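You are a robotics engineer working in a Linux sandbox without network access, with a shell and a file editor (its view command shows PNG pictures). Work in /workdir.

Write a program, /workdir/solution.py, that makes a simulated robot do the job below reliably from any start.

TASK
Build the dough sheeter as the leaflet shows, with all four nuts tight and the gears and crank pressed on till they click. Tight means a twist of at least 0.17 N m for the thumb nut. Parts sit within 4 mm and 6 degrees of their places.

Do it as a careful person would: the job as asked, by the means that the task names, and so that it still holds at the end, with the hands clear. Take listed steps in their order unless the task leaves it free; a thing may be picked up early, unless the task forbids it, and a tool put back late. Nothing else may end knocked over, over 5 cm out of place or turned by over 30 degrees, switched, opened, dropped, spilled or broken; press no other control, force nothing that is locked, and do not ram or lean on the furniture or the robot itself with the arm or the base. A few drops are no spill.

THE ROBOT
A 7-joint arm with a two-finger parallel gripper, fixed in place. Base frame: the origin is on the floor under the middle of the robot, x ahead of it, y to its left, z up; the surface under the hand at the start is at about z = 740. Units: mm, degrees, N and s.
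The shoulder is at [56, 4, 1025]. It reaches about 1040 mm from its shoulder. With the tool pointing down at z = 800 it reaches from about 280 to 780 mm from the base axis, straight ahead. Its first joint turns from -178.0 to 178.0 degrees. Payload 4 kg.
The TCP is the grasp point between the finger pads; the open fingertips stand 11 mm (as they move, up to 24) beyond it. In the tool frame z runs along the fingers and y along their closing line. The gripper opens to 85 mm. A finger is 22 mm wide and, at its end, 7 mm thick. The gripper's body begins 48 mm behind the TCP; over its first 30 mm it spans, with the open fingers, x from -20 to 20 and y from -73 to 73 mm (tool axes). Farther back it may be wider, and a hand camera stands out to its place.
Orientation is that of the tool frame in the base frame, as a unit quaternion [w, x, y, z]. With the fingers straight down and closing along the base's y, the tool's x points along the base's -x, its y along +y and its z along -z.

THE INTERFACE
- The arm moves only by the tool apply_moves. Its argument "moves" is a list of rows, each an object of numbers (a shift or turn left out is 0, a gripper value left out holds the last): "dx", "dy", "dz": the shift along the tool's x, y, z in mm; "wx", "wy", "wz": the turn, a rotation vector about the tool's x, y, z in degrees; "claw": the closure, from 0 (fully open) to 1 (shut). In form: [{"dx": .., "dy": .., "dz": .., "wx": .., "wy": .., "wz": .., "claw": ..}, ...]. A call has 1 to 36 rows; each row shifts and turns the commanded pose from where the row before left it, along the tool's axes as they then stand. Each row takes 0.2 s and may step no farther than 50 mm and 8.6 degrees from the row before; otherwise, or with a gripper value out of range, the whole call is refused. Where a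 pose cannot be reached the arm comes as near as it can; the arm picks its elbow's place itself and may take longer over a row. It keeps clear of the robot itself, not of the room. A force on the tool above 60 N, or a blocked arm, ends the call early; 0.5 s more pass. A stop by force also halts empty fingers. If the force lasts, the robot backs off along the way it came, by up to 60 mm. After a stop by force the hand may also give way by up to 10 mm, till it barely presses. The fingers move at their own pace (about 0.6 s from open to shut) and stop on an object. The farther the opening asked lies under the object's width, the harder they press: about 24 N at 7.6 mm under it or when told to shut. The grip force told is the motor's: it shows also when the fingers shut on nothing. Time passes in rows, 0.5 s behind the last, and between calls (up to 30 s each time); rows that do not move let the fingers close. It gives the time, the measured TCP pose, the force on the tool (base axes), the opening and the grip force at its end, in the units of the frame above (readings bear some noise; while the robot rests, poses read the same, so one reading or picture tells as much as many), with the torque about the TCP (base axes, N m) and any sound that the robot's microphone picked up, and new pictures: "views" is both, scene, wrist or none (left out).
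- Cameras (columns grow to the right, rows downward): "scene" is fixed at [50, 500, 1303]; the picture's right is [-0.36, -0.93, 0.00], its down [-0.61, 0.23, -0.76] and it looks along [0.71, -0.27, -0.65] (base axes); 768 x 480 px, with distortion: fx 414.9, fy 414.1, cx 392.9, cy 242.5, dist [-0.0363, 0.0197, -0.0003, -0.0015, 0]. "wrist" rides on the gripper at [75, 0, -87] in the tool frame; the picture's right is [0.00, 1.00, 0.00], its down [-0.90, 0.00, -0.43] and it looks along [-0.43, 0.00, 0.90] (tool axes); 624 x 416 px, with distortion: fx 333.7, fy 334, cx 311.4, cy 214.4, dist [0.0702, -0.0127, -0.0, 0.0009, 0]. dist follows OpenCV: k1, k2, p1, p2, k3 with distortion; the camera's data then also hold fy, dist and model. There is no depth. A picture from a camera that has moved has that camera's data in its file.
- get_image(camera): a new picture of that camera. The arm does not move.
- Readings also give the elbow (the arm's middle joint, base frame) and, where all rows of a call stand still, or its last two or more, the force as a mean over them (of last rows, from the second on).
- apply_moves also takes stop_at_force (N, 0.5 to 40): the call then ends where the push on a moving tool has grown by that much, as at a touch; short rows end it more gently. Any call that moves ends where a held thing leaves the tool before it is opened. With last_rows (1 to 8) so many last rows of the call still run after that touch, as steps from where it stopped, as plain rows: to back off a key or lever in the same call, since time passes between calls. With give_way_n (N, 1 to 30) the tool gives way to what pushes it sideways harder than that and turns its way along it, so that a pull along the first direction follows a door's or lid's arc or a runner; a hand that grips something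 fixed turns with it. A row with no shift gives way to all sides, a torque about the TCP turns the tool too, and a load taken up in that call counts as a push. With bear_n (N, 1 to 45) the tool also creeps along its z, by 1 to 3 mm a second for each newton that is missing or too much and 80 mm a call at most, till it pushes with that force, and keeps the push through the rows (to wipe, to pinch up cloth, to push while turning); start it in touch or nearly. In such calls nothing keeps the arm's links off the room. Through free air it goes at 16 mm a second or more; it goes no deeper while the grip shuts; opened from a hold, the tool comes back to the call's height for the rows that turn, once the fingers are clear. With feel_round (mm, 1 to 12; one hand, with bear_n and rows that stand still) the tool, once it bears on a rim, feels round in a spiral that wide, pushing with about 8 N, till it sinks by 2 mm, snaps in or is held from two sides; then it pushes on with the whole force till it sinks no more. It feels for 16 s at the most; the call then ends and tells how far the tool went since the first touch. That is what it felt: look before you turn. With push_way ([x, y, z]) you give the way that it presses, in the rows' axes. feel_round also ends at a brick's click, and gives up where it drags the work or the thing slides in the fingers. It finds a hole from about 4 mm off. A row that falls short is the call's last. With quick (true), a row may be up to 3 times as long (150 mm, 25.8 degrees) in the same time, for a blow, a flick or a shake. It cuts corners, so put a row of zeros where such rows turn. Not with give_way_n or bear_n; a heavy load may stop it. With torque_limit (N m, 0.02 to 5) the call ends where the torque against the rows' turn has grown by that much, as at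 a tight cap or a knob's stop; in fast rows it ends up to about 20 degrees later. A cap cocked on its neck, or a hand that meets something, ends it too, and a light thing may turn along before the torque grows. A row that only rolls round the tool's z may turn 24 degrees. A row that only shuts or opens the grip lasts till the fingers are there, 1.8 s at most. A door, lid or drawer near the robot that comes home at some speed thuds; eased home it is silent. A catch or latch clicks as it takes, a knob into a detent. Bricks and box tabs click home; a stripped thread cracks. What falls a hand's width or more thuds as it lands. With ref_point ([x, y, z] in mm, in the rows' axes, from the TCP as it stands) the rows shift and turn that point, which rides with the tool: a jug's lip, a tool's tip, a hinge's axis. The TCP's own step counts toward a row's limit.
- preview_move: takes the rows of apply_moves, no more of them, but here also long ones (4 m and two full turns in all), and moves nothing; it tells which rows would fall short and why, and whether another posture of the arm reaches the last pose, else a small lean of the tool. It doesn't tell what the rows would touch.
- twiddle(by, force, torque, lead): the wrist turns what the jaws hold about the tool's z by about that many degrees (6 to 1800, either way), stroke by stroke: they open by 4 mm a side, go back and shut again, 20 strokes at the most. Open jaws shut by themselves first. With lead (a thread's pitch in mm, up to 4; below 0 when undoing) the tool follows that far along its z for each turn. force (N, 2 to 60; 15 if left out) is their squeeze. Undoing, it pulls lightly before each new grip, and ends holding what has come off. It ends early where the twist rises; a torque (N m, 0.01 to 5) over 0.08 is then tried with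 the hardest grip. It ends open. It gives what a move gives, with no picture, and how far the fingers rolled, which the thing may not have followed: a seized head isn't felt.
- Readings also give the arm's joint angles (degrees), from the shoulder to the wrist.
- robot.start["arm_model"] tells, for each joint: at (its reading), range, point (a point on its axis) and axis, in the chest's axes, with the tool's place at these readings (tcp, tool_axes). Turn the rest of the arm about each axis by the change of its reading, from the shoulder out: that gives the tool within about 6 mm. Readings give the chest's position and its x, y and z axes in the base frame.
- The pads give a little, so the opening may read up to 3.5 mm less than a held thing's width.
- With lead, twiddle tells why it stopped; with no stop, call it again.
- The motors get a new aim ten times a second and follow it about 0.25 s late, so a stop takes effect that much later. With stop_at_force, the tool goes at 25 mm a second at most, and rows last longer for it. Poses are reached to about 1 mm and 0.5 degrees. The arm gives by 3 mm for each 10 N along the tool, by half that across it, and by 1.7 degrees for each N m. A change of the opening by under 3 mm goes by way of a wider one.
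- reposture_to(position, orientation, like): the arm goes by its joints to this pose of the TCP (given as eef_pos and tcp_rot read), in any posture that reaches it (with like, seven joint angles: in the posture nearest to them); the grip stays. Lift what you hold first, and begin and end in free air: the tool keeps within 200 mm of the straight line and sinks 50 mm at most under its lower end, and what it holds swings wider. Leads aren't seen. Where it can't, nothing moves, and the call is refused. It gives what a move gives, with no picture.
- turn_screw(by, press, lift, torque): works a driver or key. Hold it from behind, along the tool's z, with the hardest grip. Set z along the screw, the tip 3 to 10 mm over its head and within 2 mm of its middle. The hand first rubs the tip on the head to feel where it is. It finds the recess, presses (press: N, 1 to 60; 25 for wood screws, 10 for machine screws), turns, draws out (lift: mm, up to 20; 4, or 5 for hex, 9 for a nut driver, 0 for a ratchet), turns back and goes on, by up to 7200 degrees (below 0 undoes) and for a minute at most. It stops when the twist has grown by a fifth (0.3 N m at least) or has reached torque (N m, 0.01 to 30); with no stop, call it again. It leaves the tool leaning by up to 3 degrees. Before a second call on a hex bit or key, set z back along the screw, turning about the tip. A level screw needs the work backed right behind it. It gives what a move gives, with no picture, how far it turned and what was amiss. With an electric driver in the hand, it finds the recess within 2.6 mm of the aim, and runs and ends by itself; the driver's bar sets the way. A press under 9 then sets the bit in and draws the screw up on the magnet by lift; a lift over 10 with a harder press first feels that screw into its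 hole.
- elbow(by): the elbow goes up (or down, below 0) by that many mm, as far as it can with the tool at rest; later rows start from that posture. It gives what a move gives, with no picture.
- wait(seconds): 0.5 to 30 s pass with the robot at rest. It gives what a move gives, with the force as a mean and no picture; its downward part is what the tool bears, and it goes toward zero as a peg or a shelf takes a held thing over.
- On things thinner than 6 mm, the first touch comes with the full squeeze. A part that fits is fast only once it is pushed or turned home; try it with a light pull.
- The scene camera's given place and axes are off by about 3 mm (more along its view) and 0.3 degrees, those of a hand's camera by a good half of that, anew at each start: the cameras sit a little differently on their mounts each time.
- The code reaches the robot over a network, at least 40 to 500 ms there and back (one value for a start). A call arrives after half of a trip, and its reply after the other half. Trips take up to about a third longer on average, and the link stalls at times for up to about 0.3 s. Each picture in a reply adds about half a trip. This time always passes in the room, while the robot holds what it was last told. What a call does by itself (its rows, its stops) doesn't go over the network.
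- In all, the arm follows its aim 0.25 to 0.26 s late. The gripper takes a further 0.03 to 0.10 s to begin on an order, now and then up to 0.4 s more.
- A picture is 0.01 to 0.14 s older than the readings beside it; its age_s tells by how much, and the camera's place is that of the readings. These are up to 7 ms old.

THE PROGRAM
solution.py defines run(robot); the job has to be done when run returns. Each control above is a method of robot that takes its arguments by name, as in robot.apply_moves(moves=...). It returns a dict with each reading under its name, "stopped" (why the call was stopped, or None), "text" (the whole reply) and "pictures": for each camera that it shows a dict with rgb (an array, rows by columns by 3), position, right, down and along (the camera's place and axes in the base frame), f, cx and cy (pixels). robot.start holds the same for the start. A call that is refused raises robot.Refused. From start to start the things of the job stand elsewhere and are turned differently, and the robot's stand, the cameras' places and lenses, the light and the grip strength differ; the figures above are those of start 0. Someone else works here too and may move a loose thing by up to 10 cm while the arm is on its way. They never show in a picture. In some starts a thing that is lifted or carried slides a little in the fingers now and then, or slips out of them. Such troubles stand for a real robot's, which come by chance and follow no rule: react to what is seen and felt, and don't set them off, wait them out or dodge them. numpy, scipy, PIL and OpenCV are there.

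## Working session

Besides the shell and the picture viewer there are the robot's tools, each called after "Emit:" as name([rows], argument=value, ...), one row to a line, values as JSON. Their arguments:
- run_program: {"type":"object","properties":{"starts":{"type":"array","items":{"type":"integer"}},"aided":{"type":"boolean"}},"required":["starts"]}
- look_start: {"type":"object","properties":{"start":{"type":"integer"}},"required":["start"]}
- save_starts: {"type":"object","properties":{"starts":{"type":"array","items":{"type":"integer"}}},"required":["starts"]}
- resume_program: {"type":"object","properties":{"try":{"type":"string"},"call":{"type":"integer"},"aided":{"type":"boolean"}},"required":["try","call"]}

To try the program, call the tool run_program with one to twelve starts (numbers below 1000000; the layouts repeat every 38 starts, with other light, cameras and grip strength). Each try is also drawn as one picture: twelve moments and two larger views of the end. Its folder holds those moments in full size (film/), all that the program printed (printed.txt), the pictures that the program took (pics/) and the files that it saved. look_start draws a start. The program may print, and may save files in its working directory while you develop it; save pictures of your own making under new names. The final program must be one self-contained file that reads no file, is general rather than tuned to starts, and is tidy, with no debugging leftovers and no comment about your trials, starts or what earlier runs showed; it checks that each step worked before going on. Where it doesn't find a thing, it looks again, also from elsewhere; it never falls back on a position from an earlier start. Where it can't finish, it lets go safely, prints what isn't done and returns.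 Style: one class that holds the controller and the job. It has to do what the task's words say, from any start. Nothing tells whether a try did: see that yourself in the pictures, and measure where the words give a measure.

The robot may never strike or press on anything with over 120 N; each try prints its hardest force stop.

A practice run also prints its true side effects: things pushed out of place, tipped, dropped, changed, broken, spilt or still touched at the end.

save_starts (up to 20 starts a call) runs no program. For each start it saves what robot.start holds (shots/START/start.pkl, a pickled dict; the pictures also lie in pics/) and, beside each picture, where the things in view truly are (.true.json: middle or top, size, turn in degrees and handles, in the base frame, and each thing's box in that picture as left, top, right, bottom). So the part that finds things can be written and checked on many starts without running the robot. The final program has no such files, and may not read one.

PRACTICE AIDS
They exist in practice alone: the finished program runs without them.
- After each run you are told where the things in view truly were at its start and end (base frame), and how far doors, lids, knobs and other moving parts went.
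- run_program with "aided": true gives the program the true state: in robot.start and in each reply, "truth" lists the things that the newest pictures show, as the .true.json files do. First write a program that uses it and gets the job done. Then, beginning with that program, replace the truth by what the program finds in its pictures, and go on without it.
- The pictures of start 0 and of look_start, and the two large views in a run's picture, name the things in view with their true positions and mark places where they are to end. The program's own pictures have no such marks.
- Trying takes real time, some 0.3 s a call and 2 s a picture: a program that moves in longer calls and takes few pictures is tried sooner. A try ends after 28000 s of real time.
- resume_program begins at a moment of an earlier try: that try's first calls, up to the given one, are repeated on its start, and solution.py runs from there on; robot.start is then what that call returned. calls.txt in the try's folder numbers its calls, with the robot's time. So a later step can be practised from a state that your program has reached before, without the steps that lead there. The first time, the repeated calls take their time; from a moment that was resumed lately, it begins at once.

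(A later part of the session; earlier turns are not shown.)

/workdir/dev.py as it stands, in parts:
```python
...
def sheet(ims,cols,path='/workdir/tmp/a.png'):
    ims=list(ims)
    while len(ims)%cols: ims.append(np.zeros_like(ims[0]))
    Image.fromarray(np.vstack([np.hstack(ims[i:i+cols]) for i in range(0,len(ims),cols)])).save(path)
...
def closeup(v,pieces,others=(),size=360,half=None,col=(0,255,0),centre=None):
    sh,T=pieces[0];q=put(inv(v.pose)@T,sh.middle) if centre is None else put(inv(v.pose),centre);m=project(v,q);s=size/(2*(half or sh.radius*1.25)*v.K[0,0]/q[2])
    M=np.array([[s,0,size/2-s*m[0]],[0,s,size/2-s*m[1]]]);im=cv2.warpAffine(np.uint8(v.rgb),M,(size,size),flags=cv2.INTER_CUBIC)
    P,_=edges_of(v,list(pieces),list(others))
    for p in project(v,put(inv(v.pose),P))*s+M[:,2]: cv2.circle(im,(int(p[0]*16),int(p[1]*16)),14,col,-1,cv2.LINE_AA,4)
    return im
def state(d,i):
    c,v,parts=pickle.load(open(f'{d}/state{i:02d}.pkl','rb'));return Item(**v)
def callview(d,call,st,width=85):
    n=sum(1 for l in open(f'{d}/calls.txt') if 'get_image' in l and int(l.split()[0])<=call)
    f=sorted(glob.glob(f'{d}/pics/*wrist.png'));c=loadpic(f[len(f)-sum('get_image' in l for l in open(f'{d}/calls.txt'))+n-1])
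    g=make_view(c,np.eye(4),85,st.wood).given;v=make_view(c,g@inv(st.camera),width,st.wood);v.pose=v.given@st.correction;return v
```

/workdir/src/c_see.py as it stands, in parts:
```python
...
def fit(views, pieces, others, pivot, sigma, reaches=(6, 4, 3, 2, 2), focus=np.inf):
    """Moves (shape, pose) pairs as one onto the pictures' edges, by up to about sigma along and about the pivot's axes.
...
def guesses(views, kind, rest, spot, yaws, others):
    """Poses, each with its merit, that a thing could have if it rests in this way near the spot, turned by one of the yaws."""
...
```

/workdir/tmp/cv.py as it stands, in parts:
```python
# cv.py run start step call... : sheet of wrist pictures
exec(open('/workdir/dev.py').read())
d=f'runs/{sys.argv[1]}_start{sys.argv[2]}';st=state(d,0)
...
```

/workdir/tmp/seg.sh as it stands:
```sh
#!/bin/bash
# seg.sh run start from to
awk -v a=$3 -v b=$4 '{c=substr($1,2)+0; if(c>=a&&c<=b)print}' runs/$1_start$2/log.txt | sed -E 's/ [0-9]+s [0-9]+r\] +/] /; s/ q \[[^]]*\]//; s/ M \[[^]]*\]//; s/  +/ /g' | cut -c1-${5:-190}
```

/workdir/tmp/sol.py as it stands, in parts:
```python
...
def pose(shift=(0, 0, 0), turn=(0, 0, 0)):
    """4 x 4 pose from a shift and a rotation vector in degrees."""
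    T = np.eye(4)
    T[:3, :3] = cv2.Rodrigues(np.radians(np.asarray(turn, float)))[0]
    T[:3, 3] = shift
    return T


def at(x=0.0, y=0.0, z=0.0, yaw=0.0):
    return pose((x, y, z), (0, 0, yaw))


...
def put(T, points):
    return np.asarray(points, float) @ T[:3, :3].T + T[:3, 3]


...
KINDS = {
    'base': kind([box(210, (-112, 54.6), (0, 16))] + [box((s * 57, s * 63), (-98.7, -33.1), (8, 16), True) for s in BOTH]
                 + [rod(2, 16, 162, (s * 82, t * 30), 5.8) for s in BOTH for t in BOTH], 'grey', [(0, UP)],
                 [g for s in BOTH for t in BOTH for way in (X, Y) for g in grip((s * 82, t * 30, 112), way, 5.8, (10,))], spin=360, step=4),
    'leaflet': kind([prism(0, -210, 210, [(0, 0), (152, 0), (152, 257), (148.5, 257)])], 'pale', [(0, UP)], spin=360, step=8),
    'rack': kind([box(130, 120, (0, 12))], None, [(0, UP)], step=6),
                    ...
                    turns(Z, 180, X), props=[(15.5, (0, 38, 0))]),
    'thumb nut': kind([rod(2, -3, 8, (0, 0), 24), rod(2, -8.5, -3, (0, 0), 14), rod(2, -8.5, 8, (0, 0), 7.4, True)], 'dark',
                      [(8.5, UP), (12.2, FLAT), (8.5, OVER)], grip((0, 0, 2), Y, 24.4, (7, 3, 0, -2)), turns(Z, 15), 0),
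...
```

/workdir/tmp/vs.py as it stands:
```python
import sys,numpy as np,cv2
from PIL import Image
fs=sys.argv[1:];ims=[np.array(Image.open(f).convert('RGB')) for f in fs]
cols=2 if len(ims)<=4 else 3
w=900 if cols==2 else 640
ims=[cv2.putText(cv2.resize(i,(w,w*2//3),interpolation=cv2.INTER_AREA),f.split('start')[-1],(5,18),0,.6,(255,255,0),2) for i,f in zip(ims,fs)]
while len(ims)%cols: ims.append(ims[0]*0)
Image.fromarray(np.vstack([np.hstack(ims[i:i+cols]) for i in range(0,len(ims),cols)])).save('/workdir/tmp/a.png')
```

View /workdir/tmp/a.png

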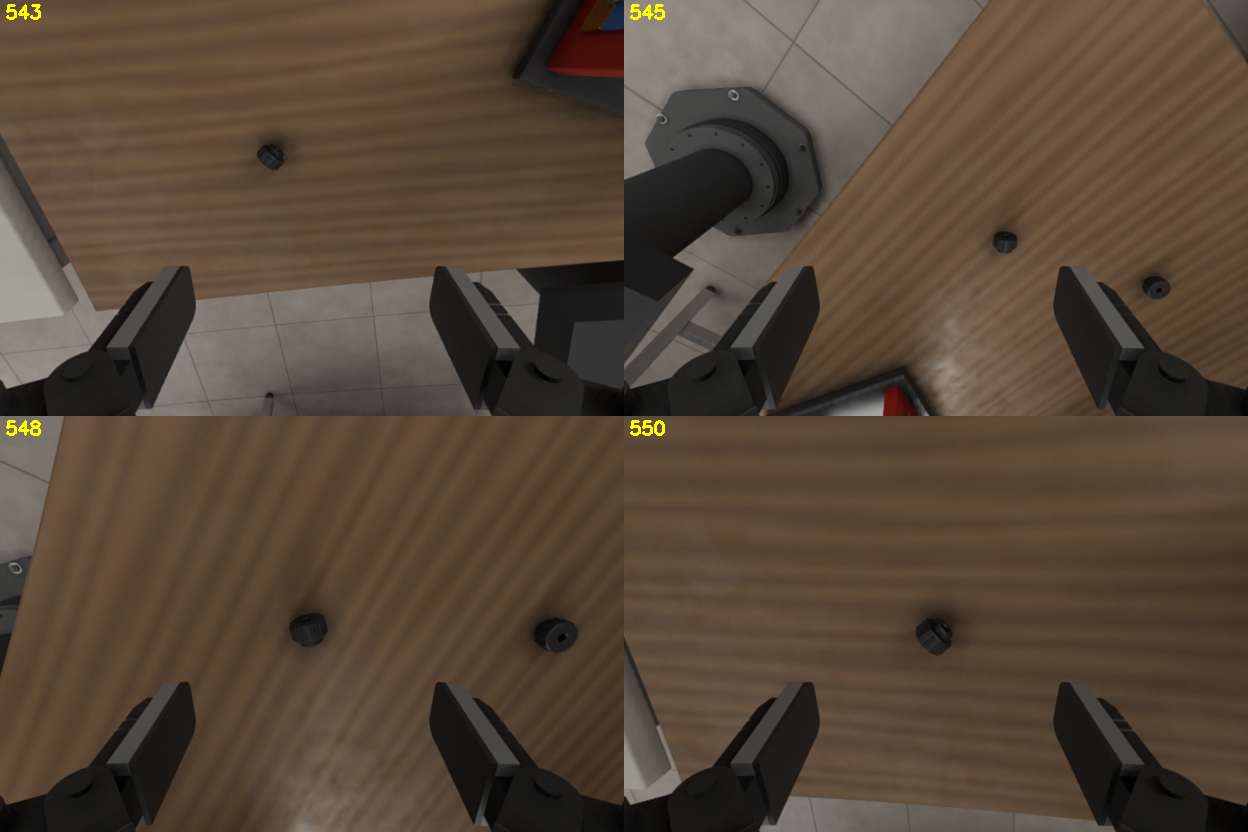

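```bash
cd /workdir && export OMP_NUM_THREADS=1 && cat > tmp/t1.py <<'EOF'
exec(open('/workdir/dev.py').read())
d='runs/018_start17';st=state(d,14)
V=[callview(d,c,st) for c in (548,550)]
k=KINDS['thumb nut'];ims=[]
res=[]
for name,rest in (('flat',k.rests[1]),('over',k.rests[2]),('up',k.rests[0]),('lean',pose((0,0,11),(0,45,0))),('lean2',pose((0,0,11),(0,135,0)))):
    g=list(guesses(V,k,rest,at(408,520,740),[np.arange(0,360,9)],[]))
    for m,T in g:
        mo,f,n=fit(V,[(k.shape,T)],[],pose(T[:3,3]),(5,5,3,20,20,20),(4,3,3,2,2,2,2))
        U=mo@T;print(name,round(m,2),T[:3,3],'free',round(f,2),U[:3,3],U[:3,2],np.degrees(np.arccos(U[2,2])),put(U,k.shape.skin)[:,2].min());res.append((f,U,T))
f,U,_=max(res,key=lambda r:r[0])
for v in V:
    v.rgb=(v.rgb*2).clip(0,255)
    ims+=[closeup(v,[(k.shape,res[0][2])],size=330,half=22),closeup(v,[(k.shape,U)],size=330,half=22),closeup(v,[(k.shape,at(500)@U)],size=330,half=22,centre=U[:3,3])]
sheet(ims,3)
EOF
python3 tmp/t1.py
```

```text
flat 0.42 [407.83 520.03 752.2 ] free 0.43 [408.01 520.34 752.57] [-0.66  0.75  0.03] 88.48868863662014 740.4933256804554
over 0.19 [407.14 521.11 748.5 ] free 0.25 [407.94 521.04 750.4 ] [-0.06 -0.02 -1.  ] 176.1667462149035 741.6137301963473
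up 0.35 [406.36 521.62 748.5 ] free 0.34 [406.52 522.06 748.68] [-0.08 -0.09  0.99] 6.807442207555164 739.419708177212
lean 0.34 [407.32 520.35 751.  ] free 0.34 [407.44 520.29 750.04] [-0.26  0.58  0.77] 39.749829304302125 739.0271124947975
lean2 0.28 [408.29 519.26 751.  ] free 0.28 [408.24 519.5  751.61] [-0.42  0.59 -0.69] 133.54621195353658 737.4089668260843
```

View /workdir/tmp/a.png

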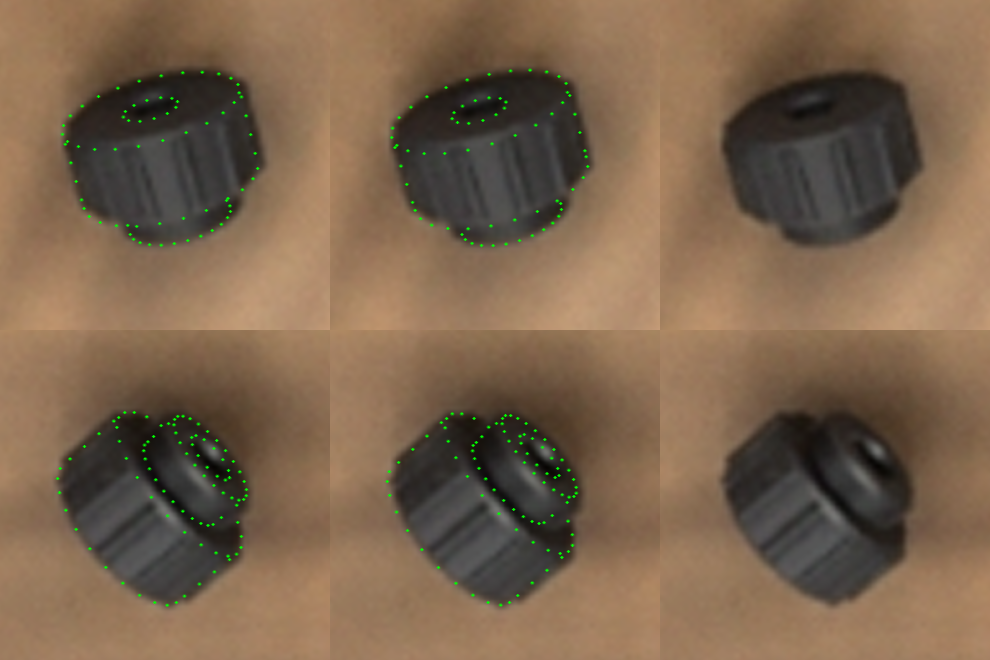

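```bash
cd /workdir && grep -nE 'STEP|TROUBLE|drag' runs/018_start58/log.txt | cut -c1-120 | sed -n '1,60p' | tail -32; c=$(grep -E '\] drag' runs/018_start58/log.txt | tail -1 | sed -E 's/^\[([0-9]+).*/\1/'); awk -v a=$c '{c=substr($1,2)+0; if(c>=a&&c<=a+32)print}' runs/018_start58/log.txt | sed -E 's/ [0-9]+s [0-9]+r\] +/] /; s/ M \[[^]]*\]//; s/  +/ /g' | cut -c1-260
```

```text
159:[147 345s 654r] STEP 3 bronze bearing
160:[147 345s 675r] drag [32.77 26.27  0.  ]
188:[172 414s 749r] TROUBLE the fingers missed the bronze bearing
191:[174 416s 754r] TROUBLE the bronze bearing is not where it was
230:[204 478s 850r] STEP 4 white roller
259:[224 519s 905r] STEP 5 gap block
285:[241 561s 986r] STEP 6 gap block
312:[259 599s 1053r] STEP 7 steel roller
339:[277 637s 1115r] STEP 8 top bearing
366:[295 679s 1197r] STEP 9 top bearing
392:[312 713s 1247r] STEP 10 cap bar
421:[332 748s 1293r] STEP 11 cap bar
461:[362 809s 1372r] STEP 12 thumb nut
515:[407 1026s 1806r] STEP 13 thumb nut
572:[455 1246s 2388r] STEP 14 thumb nut
630:[504 1461s 2916r] STEP 15 thumb nut
688:[553 1679s 3424r] STEP 16 white gear
689:[553 1679s 3639r] drag [131.9    5.02   0.  ]
709:[571 1752s 3803r] drag [41.88  3.18  0.  ]
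727:[587 1818s 3933r] drag [41.87  3.26  0.  ]
745:[603 1888s 4062r] drag [41.87  3.3   0.  ]
763:[619 1954s 4189r] drag [41.86  3.4   0.  ]
781:[635 2021s 4300r] drag [41.86  3.45  0.  ]
799:[651 2087s 4445r] drag [41.85  3.53  0.  ]
818:[668 2154s 4580r] drag [41.84  3.61  0.  ]
837:[685 2221s 4713r] drag [41.84  3.62  0.  ]
855:[701 2286s 4851r] drag [41.84  3.7   0.  ]
874:[717 2353s 4930r] TROUBLE the base is not in sight
906:[746 2458s 5138r] TROUBLE the arm does not get there
916:[755 2484s 5207r] TROUBLE the arm does not get there
926:[764 2508s 5278r] TROUBLE the arm does not get there
936:[773 2531s 5336r] TROUBLE the arm does not get there
[701] base [ 0.4 -0.34] 0.08 found 0.24 of 3431
[701] base [ 0.39 -0.36] 0.05 found 0.24 of 3430
[701] base [ 0.33 -0.32] -0.06 found 0.69 of 3387
[701] drag [41.84 3.7 0. ]
[702] mv 25 w85 [487.2 24.1 949.4] e [ 0.1 0.3 -0.7] 0.4 F [-1.1, -0.4, 0.2] w 85.1 q [20, 99, -9, 61, 11] 
[702] grasp steel roller [ 3.2 427.9 139.88 0.01 0. 1.85] opening 56 [ 0. 0. -13.18]
[703] mv 5 w56 [486.9 23.9 892.5] e [-0.2 0.1 -0.6] 0.4 F [-0.1, -0.2, 0.6] w 56.2 q [21, 104, -12, 52, 14] 
[704] mv 8 stop=10 [487.3 23. 854.8] e [ 0.2 -0.8 -0.3] 0.4 F [-0.5, 0.1, 0.5] w 56.2 q [19, 106, -14, 46, 15] 
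[705] mv 1 w0 [487.3 23.5 855.1] e [ 0.2 -0.3 0. ] 0.4 F [-1.0, 0.4, 0.2] w 39.3 q [19, 106, -14, 46, 15] 
[706] mv 11 stop=40 [518.4 26.4 850.8] e [-10.5 -1.2 -4.3] 1.3 F [-17.9, -3.3, -0.1] w 38.9 q [19, 99, -14, 50, 14] 
[707] mv 3 stop=40 [529.3 28.1 850.6] e [ 0.2 0.9 -0.2] 0.1 F [-16.4, -2.1, 0.3] w 38.9 q [19, 97, -14, 51, 14] 
[708] mv 1 [529. 28. 852.1] e [9.5 2. 1.1] 1.0 F [-0.1, 0.6, -2.9] w 38.9 q [19, 98, -14, 49, 14] 
[709] mv 1 w56 [530.3 28.2 855.9] e [1.3 0.2 3.8] 0.5 F [0.2, -0.4, 1.6] w 55.3 q [19, 98, -14, 50, 14] 
[710] mv 9 [530.5 27.4 950.4] e [ 0.6 -0.4 -0.5] 0.0 F [-0.9, -0.3, 0.0] w 55.3 q [20, 90, -10, 64, 11] 
[711] mv 1 w85 [530.7 27.3 950.1] e [ 0.8 -0.5 -0.8] 0.0 F [-0.6, 0.0, 0.7] w 85.2 q [20, 90, -10, 64, 11] 
[712] mv 25 w85 [ 490.3 96.6 1019.1] e [ 0.8 -1.5 -0.8] 0.1 F [0.6, -0.7, -0.3] w 85.2 q [-6, 88, 2, 73, 111] 
[714] mv 20 w85 [ 596. 47.4 1018.2] e [ 2. -1.4 -1.7] 0.4 F [0.0, 0.6, 0.2] w 85.2 q [23, 67, -13, 82, 10] 
[716] mv 21 w85 [ 496.9 -16.8 1020.4] e [-2.1 0.2 0.5] 0.3 F [0.8, -0.3, -0.4] w 85.2 q [55, 90, -20, 76, -92] 
[717] base [ 0.55 -0.58] 0.14 found 0.25 of 3389
[717] base [ 0.43 -0.61] 0.09 found 0.25 of 3392
[717] base [-0.37 -3.95] -0.41 found 0.26 of 228
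[717] base [-1.38 -4.2 ] 0.62 found 0.25 of 222
[717] TROUBLE the base is not in sight
[718] elbow [15.3, 19.5, 24.7, 88.9, -8.3, 73.3, -104.4] [201.1, 30.5, 1418.9]
[719] mv 19 w85 [ 378.4 -164.9 865.4] e [-3.4 0.5 2.6] 0.4 F [-0.7, 0.1, -0.4] w 85.2 q [21, 119, -12, 41, -27] 
[720] again crank [-0.05 0.31] -0.12 merit [0.72 0.72]
[720] grasp crank [-27.17 361.77 52.6 0. -0. -39.2 ] opening 38 [29. 58. 17.5]
[721] mv 6 w38 [ 382.2 -166. 793.1] e [ 0.4 -0.7 -0.7] 0.3 F [0.2, -0.2, -0.2] w 38.4 q [16, 122, -17, 28, -22] 
[722] mv 6 stop=10 [ 382.1 -165. 767.5] e [ 0.3 0.3 -0.3] 0.3 F [0.2, 0.2, -0.3] w 38.4 q [13, 123, -19, 23, -20] 
[723] mv 1 w0 [ 382.1 -165.1 767.5] e [ 0.3 0.2 -0.3] 0.3 F [-0.4, 0.2, -0.1] w 22.1 q [13, 123, -19, 23, -20] 
[724] mv 4 [ 382.2 -165.3 790.4] e [ 0.4 -0. -1.4] 0.3 F [-0.3, -0.2, -0.1] w 22.1 q [16, 122, -18, 27, -22] 
[725] mv 12 [556.2 -41.5 791.3] e [-0.8 -7.5 -2.2] 0.9 F [-3.6, -11.9, -2.1] w 22.1 q [0, 95, -1, 42, 6] 
[726] mv 3 stop=4 [556.9 -41.7 790.9] e [-0.1 -7.7 11.4] 1.2 F [-0.6, -2.3, -0.9] w 22.1 q [-1, 96, -1, 41, 6] stopped in row 2: FORCE; 
[727] mv 21 stop=4 [556.3 -41.9 788.9] e [-0.7 -7.9 27.4] 1.0 F [-0.4, -2.4, -1.8] w 22.1 q [-1, 96, -1, 41, 6] stopped in row 4: FORCE; 
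[728] mv 1 [556.1 -42.3 789.1] e [0. 1. 0.8] 0.1 F [0.4, 0.0, -0.8] w 22.1 q [0, 96, -1, 41, 6] 
[729] mv 1 w31 [556.2 -42.8 789. ] e [ 0.1 -0.5 -0.1] 0.3 F [0.8, -1.1, 0.0] w 30.5 q [-1, 96, -1, 41, 6] 
[730] mv 9 [555.3 -43.5 883.9] e [ 0.3 -0.1 -0.2] 0.2 F [0.4, 0.3, 0.6] w 30.5 q [-1, 91, -1, 54, 6] 
[731] mv 1 w85 [555.4 -43.6 883.9] e [ 0.4 -0.2 -0.2] 0.1 F [0.1, 0.2, 0.2] w 85.0 q [-1, 91, -1, 54, 6] 
[732] mv 19 w85 [380.8 -83.4 869. ] e [ 1. -0.3 -0.2] 0.3 F [0.4, -0.1, -0.1] w 85.0 q [24, 123, -12, 40, -62] 
[733] again black gear [ 0.32 -0.35] 0.74 merit [0.67 0.67]
[733] grasp black gear [-14.59 330.87 59. 0. -0. -74.58] opening 64.6 [-0. 0. 9.9]
```

```bash
cd /workdir && for s in 3 74 7 5; do echo == $s; awk '/STEP 19/{p=1} /STEP 20/{p=0} p' runs/018_start$s/log.txt | grep -E 'grasp|in hand|wide|TROUBLE|entered|seated|check|host' | sed -E 's/ [0-9]+s [0-9]+r\] +/] /; s/  +/ /g' | head -14 | cut -c1-150; done; ls runs/018_start3/*_19_* runs/018_start74/*_19_*
```

```text
== 3
[571] grasp feed bridge [-25.74 357.68 125.4 -0. 0. -57.23] opening 19.8 [60. 0. 56.]
[577] in hand [-0.13 0.53 0.03] [-0.03 0.03 0.47] found 0.46
[577] wide [-1.13 0.57 2.56] [-0.42 -0.41 0.47] found 0.60 merit 0.60
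[577] wide [-1.21 0.56 2.77] [-0.33 -0.42 0.5 ] found 0.60 merit 0.59
[577] TROUBLE slid
[577] TROUBLE the feed bridge has slid too far in the fingers
[591] grasp feed bridge [-45.13 456.73 125.4 -0. 0. -4.27] opening 19.8 [60. 0. 56.]
[597] in hand [-0.51 0.35 0.04] [-0.04 -0.01 0.33] found 0.48
[597] wide [-1.34 0.33 1.93] [-0.12 0.71 0.36] found 0.56 merit 0.56
[597] wide [-2.03 0.19 4.27] [-0.07 -0.96 0.44] found 0.58 merit 0.57
[597] TROUBLE slid
[597] TROUBLE the feed bridge has slid too far in the fingers
[611] grasp feed bridge [-45.02 458.69 125.4 0. 0. -4.43] opening 19.8 [60. 0. 56.]
[618] in hand [-0.29 0.41 0.03] [-0.01 -0. 0.25] found 0.50
== 74
[591] grasp feed bridge [-23.91 372.61 125.8 -0. 0. 1.73] opening 19.8 [-60. 0. 56.]
[598] in hand [0.63 0.13 0.05] [ 0.05 0.03 -0.12] found 0.45
[598] wide [-0.75 0.22 1.95] [ 0.51 -0.65 -0.42] found 0.59 merit 0.58
[598] wide [-0.83 0.22 2.18] [ 0.41 -0.69 -0.45] found 0.58 merit 0.57
[598] TROUBLE slid
[599] in hand [-0.09 -0.09 -0.05] [ 0.01 -0.03 -0.04] found 0.58
[599] wide [ 0.13 -0.08 -0.65] [0.22 0.04 0.03] found 0.60 merit 0.59
[599] wide [ 0.13 -0.08 -0.65] [0.22 0.04 0.03] found 0.60 merit 0.59
[599] host base [ 0.09 -0.01 0. ] [-0. 0. -0.] found 0.29 of 7
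[606] entered -4.727576411878662
[607] seated 3.2210542331568868 [-1.55 0.13 3.22]
[608] seated 3.1301824954353887 [-2.26 -0.16 3.13]
[609] seated 3.0303528803241107 [-2.24 0.06 3.03]
[613] check feed bridge 0.1 found 0.46 0.46 of 215
== 7
[537] grasp feed bridge [-44.6 549.91 125.7 0. -0. 83.81] opening 19.8 [60. 0. 56.]
[544] in hand [-0.37 -0.02 0.01] [-0.03 0.12 0.27] found 0.54
[544] wide [-1.45 -0.02 1.52] [-0.46 -0.18 0.43] found 0.67 merit 0.66
[544] wide [-1.53 -0.01 1.73] [-0.37 -0.2 0.46] found 0.66 merit 0.66
[544] TROUBLE slid
[545] in hand [ 0.03 -0.04 -0.04] [-0. -0. 0.04] found 0.69
[545] wide [ 0.22 -0.06 -0.56] [-0.21 0.06 -0.04] found 0.70 merit 0.70
[545] wide [ 0.22 -0.06 -0.56] [-0.21 0.06 -0.04] found 0.70 merit 0.70
[545] host base [-0.29 -0. -0. ] [-0. 0. -0.01] found 0.40 of 11
[550] entered -7.772564090458302
[551] seated -2.0403909233192317 [ 0.21 -0.27 -2.04]
[555] check feed bridge -1.1 found 0.81 0.81 of 196
== 5
[534] grasp feed bridge [-48.56 558.99 125.5 -0. -0. 67.13] opening 19.8 [-60. 0. 56.]
[541] in hand [-0.47 -0.02 0.1 ] [-0.12 -0.08 0.12] found 0.65
[541] wide [-0.96 -0.07 1.46] [-0.19 -1.21 0.27] found 0.63 merit 0.63
[541] wide [-1. -0.07 1.57] [-0.17 -1.26 0.29] found 0.63 merit 0.63
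[541] host base [-0.07 -0.16 0. ] [ 0. -0. 0.01] found 0.59 of 28
[546] entered -6.231905259801762
[547] seated -0.40173854449924107 [-0.08 -0.49 -0.4 ]
[551] check feed bridge -1.2 found 0.78 0.78 of 194
runs/018_start3/d577_19_hand.pkl
runs/018_start3/d597_19_hand.pkl
runs/018_start3/d618_19_hand.pkl
runs/018_start3/d638_19_hand.pkl
runs/018_start3/v571_19_take.jpg
runs/018_start3/v577_19_hand.jpg
runs/018_start3/v591_19_take.jpg
runs/018_start3/v597_19_hand.jpg
runs/018_start3/v611_19_take.jpg
runs/018_start3/v618_19_hand.jpg
runs/018_start3/v632_19_take.jpg
runs/018_start3/v638_19_hand.jpg
runs/018_start74/d598_19_hand.pkl
runs/018_start74/d599_19_hand.pkl
runs/018_start74/v591_19_take.jpg
runs/018_start74/v598_19_hand.jpg
runs/018_start74/v599_19_hand.jpg
runs/018_start74/v613_19_check.jpg
```

```bash
cd /workdir && python3 tmp/vs.py runs/018_start74/v591_19_take.jpg runs/018_start74/v599_19_hand.jpg runs/018_start74/v613_19_check.jpg runs/018_start3/v577_19_hand.jpg; tmp/seg.sh 018 74 591 613 200 | grep mv
```

```text
[592] mv 6 w20 [ 401.4 -152.8 862.2] e [ 0.9 -1.8 -0.3] 0.3 F [0.9, -0.3, 0.3] w 20.4 
[593] mv 1 [ 400.3 -150.6 863.7] e [-0.2 0.4 1.2] 0.3 F [0.9, 0.0, -0.2] w 20.4 
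[594] mv 5 stop=10 [ 400.2 -150.8 842. ] e [-0.3 0.2 1. ] 0.3 F [-0.4, -0.1, 0.0] w 20.4 
[595] mv 1 w0 [ 400.1 -150.7 842. ] e [-0.4 0.3 1. ] 0.2 F [0.3, 0.0, 0.5] w 4.2 
[596] mv 4 [ 400.3 -150.6 866.7] e [-0.2 0.4 1.7] 0.3 F [-0.9, 0.3, -1.5] w 4.2 
[597] mv 32 [536.2 170. 875.7] e [0. 1.2 1.1] 0.3 F [-0.5, 0.4, -2.2] w 4.2 
[600] mv 3 stop=10 [535.9 167.5 864.8] e [-0. 0.5 1.3] 0.3 F [-0.3, 0.1, -0.9] w 4.2 
[601] mv 1 [535.8 167.7 864.2] e [-0.1 0.7 0.7] 0.3 F [0.3, 0.6, -1.7] w 4.2 
[602] mv 1 [535.8 166.3 863.2] e [-0.1 -0.7 -0.3] 0.4 F [0.0, -0.4, -2.5] w 4.2 
[603] mv 1 [535.4 167.3 864. ] e [-0.5 0.3 0.5] 0.4 F [0.4, 0.0, -1.5] w 4.2 
[604] mv 7 stop=7 [536.4 167.7 858.6] e [0.5 0.7 5.1] 0.3 F [-0.3, 0.3, -1.1] w 4.2 stopped in row 7: FORCE; 
[605] mv 3 bear=8 feel=3 [538.1 168.6 855.7] e [ 1.7 0.9 -2.9] 0.3 F [-2.6, 1.6, 6.3] w 4.2 the tool went since the first touch: [1.5, 0.9, -3.1]
[606] mv 1 [537.1 168.2 855.5] e [ 0.5 -1.3 -2.1] 0.7 F [-1.7, 0.2, 2.7] w 4.2 
[607] mv 6 stop=7 [537.1 168.7 855.4] e [0. 0.5 8.2] 0.2 F [-1.1, -0.5, 0.5] w 4.2 stopped in row 4: FORCE; 
[608] mv 7 stop=10 [537.7 169.1 855.3] e [0.6 0.4 9.6] 0.3 F [-1.5, -0.3, -1.2] w 4.2 stopped in row 6: FORCE; 
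[609] mv 8 stop=13 [537.8 168.9 855.2] e [ 0.1 -0.2 11. ] 0.0 F [-1.4, -0.8, -0.9] w 4.2 stopped in row 8: FORCE; 
[610] mv 1 w11 [537.8 168.8 855.3] e [ 0. -0.1 0.1] 0.4 F [0.1, 0.4, -0.6] w 11.0 
[611] mv 9 [537.3 169.1 949.9] e [-0.8 -1.8 -0.3] 0.4 F [-0.1, -0.2, 1.4] w 11.0 
[612] mv 1 w85 [537.2 169.2 950. ] e [-0.9 -1.7 -0.2] 0.4 F [-0.7, -0.3, 0.7] w 85.4 
```

View /workdir/tmp/a.png

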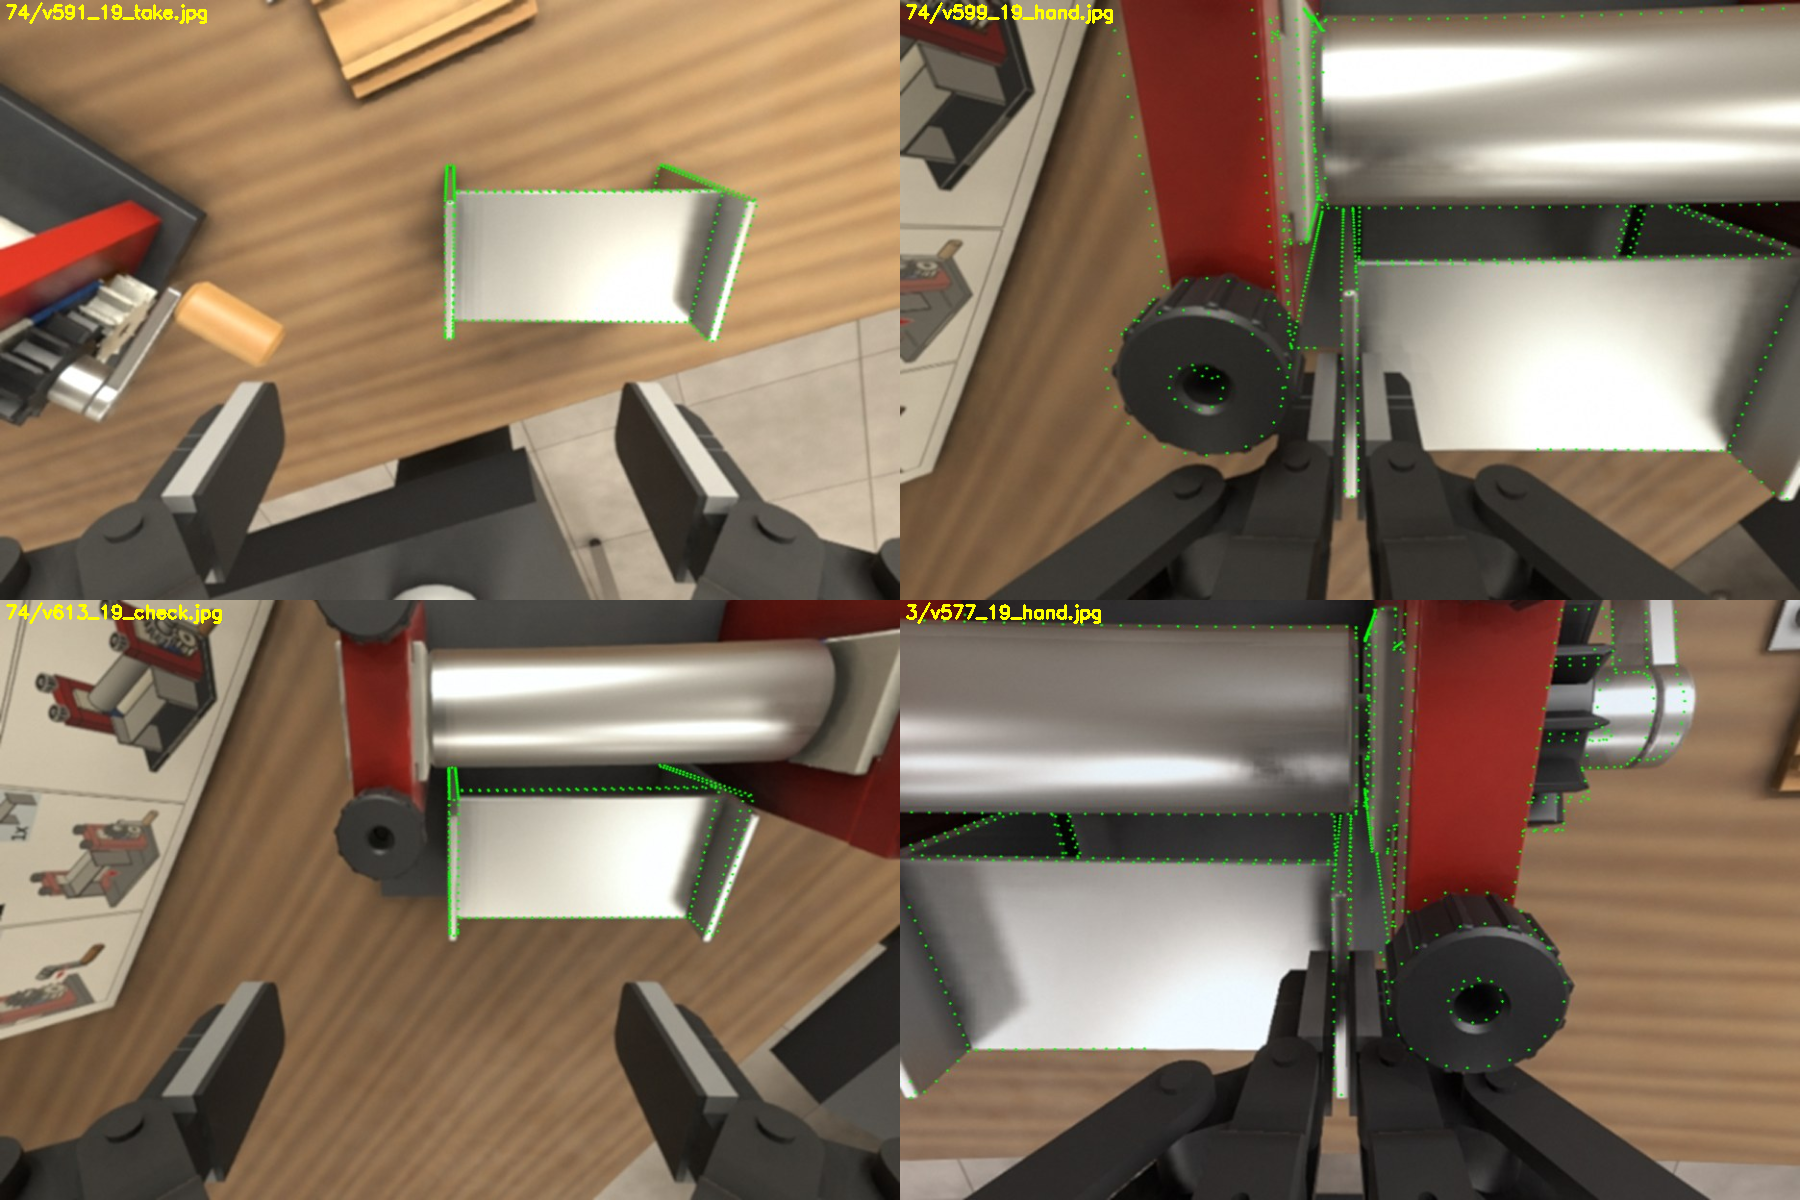

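```bash
cd /workdir && for s in 6 10; do echo == $s; awk '/STEP 16/{p=1} /STEP 18/{p=0} p' runs/018_start$s/log.txt | grep -E 'STEP|grasp|in hand|wide|TROUBLE|entered|seated|check|host|feel|snap' | sed -E 's/ [0-9]+s [0-9]+r\] +/] /; s/ q \[[^]]*\]//; s/  +/ /g' | grep -v wide | head -48 | cut -c1-175; done
```

```text
== 6
[496] STEP 16 white gear
[499] grasp white gear [-30.91 346.65 60.94 9.23 3.84 -67.44] opening 64.6 [ 2.93 0. 16.64]
[505] in hand [ 0.22 -0.32 0.02] [ 0.05 0.01 -0.38] found 0.48
[505] host white roller [ 0.24 -0.06 -0.08] [0. 0. 0.01] found 0.43 of 40
[510] entered -6.850054300120602
[511] mv 10 stop=7 [533.9 -85.9 815.4] e [ 0.4 -3.3 -0.1] 0.3 F [-0.3, -4.9, -1.5] M [-0.09, -0.01, 0.19] w 46.8 heard: snap
[511] seated -1.8204936396338478 [-1.82 0.23 -0.05]
[516] check white gear -1.6 found 0.64 0.64 of 168
[516] STEP 17 black gear
[518] grasp black gear [-38.28 390.74 54.05 6.06 7.96 -37.29] opening 64.6 [1.72 0. 9.75]
[524] in hand [ 0.17 -0.84 0.03] [-0. 0. -0.04] found 0.39
[524] host steel roller [ 0.12 -0. -0.06] [-0. -0. 0.03] found 0.49 of 26
[526] entered -6.4116362391650625
[528] seated 1.0869393898548534 [ 1.09 -0.26 -0.13]
[529] seated 0.7881011649736913 [ 0.79 -0.2 -0.14]
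[531] seated 0.747789829480066 [ 0.75 -0.09 -0.17]
[533] TROUBLE stuck
[534] in hand [ 0.08 -0.19 0.01] [-0.01 0.01 -0.06] found 0.40
[534] host steel roller [ 0.25 -0.09 -0.1 ] [-0. -0. 0.01] found 0.61 of 26
[539] entered -7.545759636113118
[541] seated 1.584401698210505 [ 1.58 0.53 -0.25]
[542] seated 1.5498914875689993 [ 1.55 0.52 -0.15]
[543] seated 1.2868373728228046 [ 1.29 0.4 -0.02]
[545] TROUBLE stuck
[546] in hand [-0.33 -0.3 0.01] [-0.01 0. -0.07] found 0.42
[546] host steel roller [ 0.31 -0.12 -0.12] [-0. -0. 0.] found 0.60 of 25
[551] entered -6.392224513420089
[553] seated 1.6925196151206383 [ 1.69 -0.23 0.46]
[554] seated 1.6548559005453591 [ 1.65 -0.24 0.36]
[555] seated 1.324629103669148 [ 1.32 -0.03 0.29]
[557] TROUBLE stuck
[558] in hand [-0.09 0.54 0. ] [ 0. 0.01 -0.08] found 0.39
[558] host steel roller [ 0.39 -0.56 -0.09] [-0. -0. 0.04] found 0.63 of 25
[563] entered -7.439122669093422
[565] seated 0.926106045401099 [ 0.93 0.71 -0.18]
[566] seated 0.5781484647379447 [ 0.58 0.59 -0.14]
[568] seated 0.54964957400173 [ 0.55 0.72 -0.17]
[570] TROUBLE stuck
[570] TROUBLE the black gear does not go in
[586] grasp black gear [ 37.58 457.76 54.05 -0.69 9.98 3.94] opening 64.6 [1.72 0. 9.75]
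[594] in hand [-0.61 -0.45 0.04] [ 0.02 0.01 -0.11] found 0.31
[594] host steel roller [ 0.38 -0.29 -0.12] [-0. -0. 0.01] found 0.59 of 26
[598] entered -6.765883072051331
[600] mv 7 stop=7 [530.3 -85.9 852.5] e [ 0.5 -3.6 -0.1] 0.3 F [0.6, -5.2, 0.0] M [-0.17, 0.05, 0.14] w 48.1 heard: snap
[600] seated -0.8517889950222896 [-0.85 -0.11 -0.1 ]
[605] check black gear -1.1 found 0.46 0.46 of 170
== 10
[569] STEP 16 white gear
[571] grasp white gear [ 2.34 350.29 60.84 9.71 2.38 -76.21] opening 64.6 [ 2.93 0. 16.64]
[578] in hand [0.28 0.07 0.01] [ 0.06 0. -0.5 ] found 0.51
[578] host white roller [-0.12 -0.27 0.1 ] [-0. 0. 0.01] found 0.46 of 38
[583] entered -7.414034332107093
[584] mv 9 stop=7 [556.5 63.7 816.6] e [-0. -3.9 -0.4] 0.4 F [-0.8, -1.5, 0.1] M [0.04, 0.02, 0.15] w 47.2 heard: snap | stopped in row 9: FORCE; 
[584] seated -0.694548384161431 [-0.69 0.65 -0.37]
[588] check white gear -0.3 found 0.68 0.68 of 167
[588] STEP 17 black gear
[590] grasp black gear [-19.97 342.16 53.95 8.56 5.18 -58.83] opening 64.6 [1.72 0. 9.75]
[596] in hand [-0.27 -0.23 -0.01] [-0.02 0.01 0.03] found 0.39
[596] host steel roller [ 0.03 -0.02 0.01] [-0. 0. 0.03] found 0.48 of 26
[601] entered -7.537864324150455
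[603] seated 1.284949245565786 [ 1.28 -0. 0.16]
[604] seated 1.2633145768360892 [ 1.26 -0.1 0.09]
[605] seated 1.097191515924494 [ 1.1 -0.42 0.27]
[607] TROUBLE stuck
[608] in hand [ 0.06 0.08 -0. ] [-0.02 0.01 0.06] found 0.41
[608] host steel roller [ 0.62 -0.43 -0.25] [-0. 0. 0.03] found 0.60 of 25
[612] entered -6.338655321077631
[614] seated 0.6754026373029283 [ 0.68 0.83 -0.43]
[615] seated 0.6863332732000332 [ 0.69 0.42 -0.42]
[616] seated 0.40341072763916996 [0.4 1.07 0.01]
[618] TROUBLE stuck
[619] in hand [ 0.08 -0.19 0.01] [-0.02 -0. 0.05] found 0.39
[619] host steel roller [ 0.56 0.12 -0.36] [-0. 0. -0.] found 0.63 of 25
[621] entered -7.436507418957028
[623] seated 0.9484654682160196 [ 0.95 0.41 -0.53]
[624] seated 0.9332567420089299 [ 0.93 0.38 -0.53]
[625] seated 0.7496318642649717 [ 0.75 0.43 -0.33]
[627] TROUBLE stuck
[628] in hand [-0.53 -0. -0.02] [-0.02 -0. 0.08] found 0.42
[628] host steel roller [-0.06 -0.16 0.08] [-0. 0. 0.04] found 0.50 of 25
[630] entered -6.595914421094498
[632] seated 1.4844117669274832 [ 1.48 0.3 -0.46]
[633] seated 1.6701682767869672 [ 1.67 0.52 -0.3 ]
[634] seated 1.592100971275133 [ 1.59 0.49 -0.3 ]
[635] TROUBLE stuck
[635] TROUBLE the black gear does not go in
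[650] grasp black gear [-31.83 613.66 53.95 1.14 9.93 -6.56] opening 64.6 [1.72 0. 9.75]
[656] in hand [ 0.18 -0.05 0.06] [ 0.03 -0. -0.19] found 0.32
[656] TROUBLE slid
[657] in hand [-0.27 -0.15 -0.03] [ 0.03 0.01 -0.15] found 0.44
[657] host steel roller [ 0.06 -0.16 0.07] [ 0. -0. 0.01] found 0.61 of 25
[661] entered -5.03352611851475
[663] seated -2.2108818255772236 [-2.21 1. -0.47]
[665] seated -2.142937589938181 [-2.14 0.43 -1.14]
[667] seated -2.3001834166366244 [-2.3 0.49 -1.5 ]
```

```bash
cd /workdir && tmp/seg.sh 018 6 524 533 220 | grep mv;  tmp/seg.sh 018 10 657 760 200 | grep -E 'seated|snap|TROUBLE|check|grasp'; python3 tmp/vs.py runs/018_start6/v524_17_hand.jpg runs/018_start6/v594_17_hand.jpg runs/018_start10/v608_17_hand.jpg $(ls runs/018_start10/v*_17_check.jpg | tail -1); grep -h -B3 -A1 'heard: snap' runs/018_start*/log.txt | grep seated | awk '{print $5}' | cut -c1-5 | tr '\n' ' '
```

```text
[525] mv 2 stop=10 [ 532.9 -119.2 852.2] e [-0.3 -0.2 -0.1] 0.2 F [0.2, 0.2, -0.5] w 47.7 
[526] mv 7 stop=7 [ 532.3 -109.7 852.1] e [-0.1 -0.6 -0.2] 0.3 F [-1.1, -0.1, -0.6] w 47.7 
[527] mv 5 stop=10 [530.1 -89.8 852.2] e [-0.7 -0.8 -0.1] 0.3 F [2.5, -1.6, 2.7] w 47.7 
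[528] mv 7 stop=7 [530.6 -85.7 852.1] e [ 0.6 -6.7 -0.2] 0.5 F [0.7, -0.7, 0.5] w 47.7 stopped in row 7: FORCE; 
[529] mv 6 stop=10 [530.6 -85.3 852.1] e [ 0.6 -7.2 -0. ] 0.5 F [2.4, -10.8, 0.2] w 47.7 
[530] mv 1 [530.9 -85.6 852. ] e [-1.2 6. 0.2] 0.5 F [-1.7, -3.8, 1.7] w 47.7 
[531] mv 7 stop=13 [530.7 -85.2 852.1] e [ 0.5 -8.6 0.1] 0.8 F [-0.3, -15.4, -0.3] w 47.7 
[532] mv 1 [530.8 -85.4 852. ] e [0.1 8.7 0.8] 0.7 F [1.9, -4.2, -0.2] w 47.7 
[533] mv 11 stop=12 [ 534.2 -126.8 850.6] e [ 0.3 1.2 -1.4] 0.5 F [-0.3, 0.5, -0.9] w 47.7 
[663] seated -2.2108818255772236 [-2.21 1. -0.47]
[665] seated -2.142937589938181 [-2.14 0.43 -1.14]
[667] seated -2.3001834166366244 [-2.3 0.49 -1.5 ]
[669] TROUBLE stuck
[677] seated -0.17669999021405483 [-0.18 0.1 0.14]
[679] seated -0.00909236422042468 [-0.01 0.7 -0.64]
[681] seated 0.01602677452739953 [ 0.02 -0. -1.81]
[682] TROUBLE stuck
[690] seated -0.005104943085270402 [-0. -0.23 0.66]
[692] seated -0.05846448042157586 [-0.06 0.2 -0.71]
[694] seated -0.20213001807783948 [-0.2 -0.08 -1.05]
[696] TROUBLE stuck
[704] seated -0.2573070904889204 [-0.26 0.46 0.46]
[706] seated -0.5473508898814198 [-0.55 0.72 -0.84]
[708] seated -0.6036288016326037 [-0.6 -0.4 -1.39]
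[710] TROUBLE stuck
[710] TROUBLE the black gear does not go in
[724] grasp black gear [-30.03 614.48 53.95 -1.72 9.85 9.9 ] opening 64.6 [1.72 0. 9.75]
[738] seated 0.739138947431784 [0.74 1.33 0.47]
[740] seated 0.9157461074145128 [ 0.92 0.81 -0.11]
[742] seated 0.7637216423059605 [ 0.76 0.77 -0.11]
[744] TROUBLE stuck
[749] seated 1.3557965628393434 [ 1.36 0.22 -0.2 ]
[750] seated 1.3080516591184863 [ 1.31 0.26 -0.23]
[751] seated 1.2603173307205513 [ 1.26 0.26 -0.45]
[752] TROUBLE stuck
[758] seated 0.6908691169166615 [ 0.69 0.01 -0.05]
[760] seated 0.6090649866214009 [ 0.61 0.07 -0.17]
-0.69 0.609 0.506 0.329 0.585 1.642 -0.11 0.491 -0.53 -0.39 0.179 -1.65 -0.30 0.111 -1.82 -0.85 -1.09 -2.60 0.529 0.176 -1.02 -1.78 -0.81 -0.53 0.375 0.838 
```

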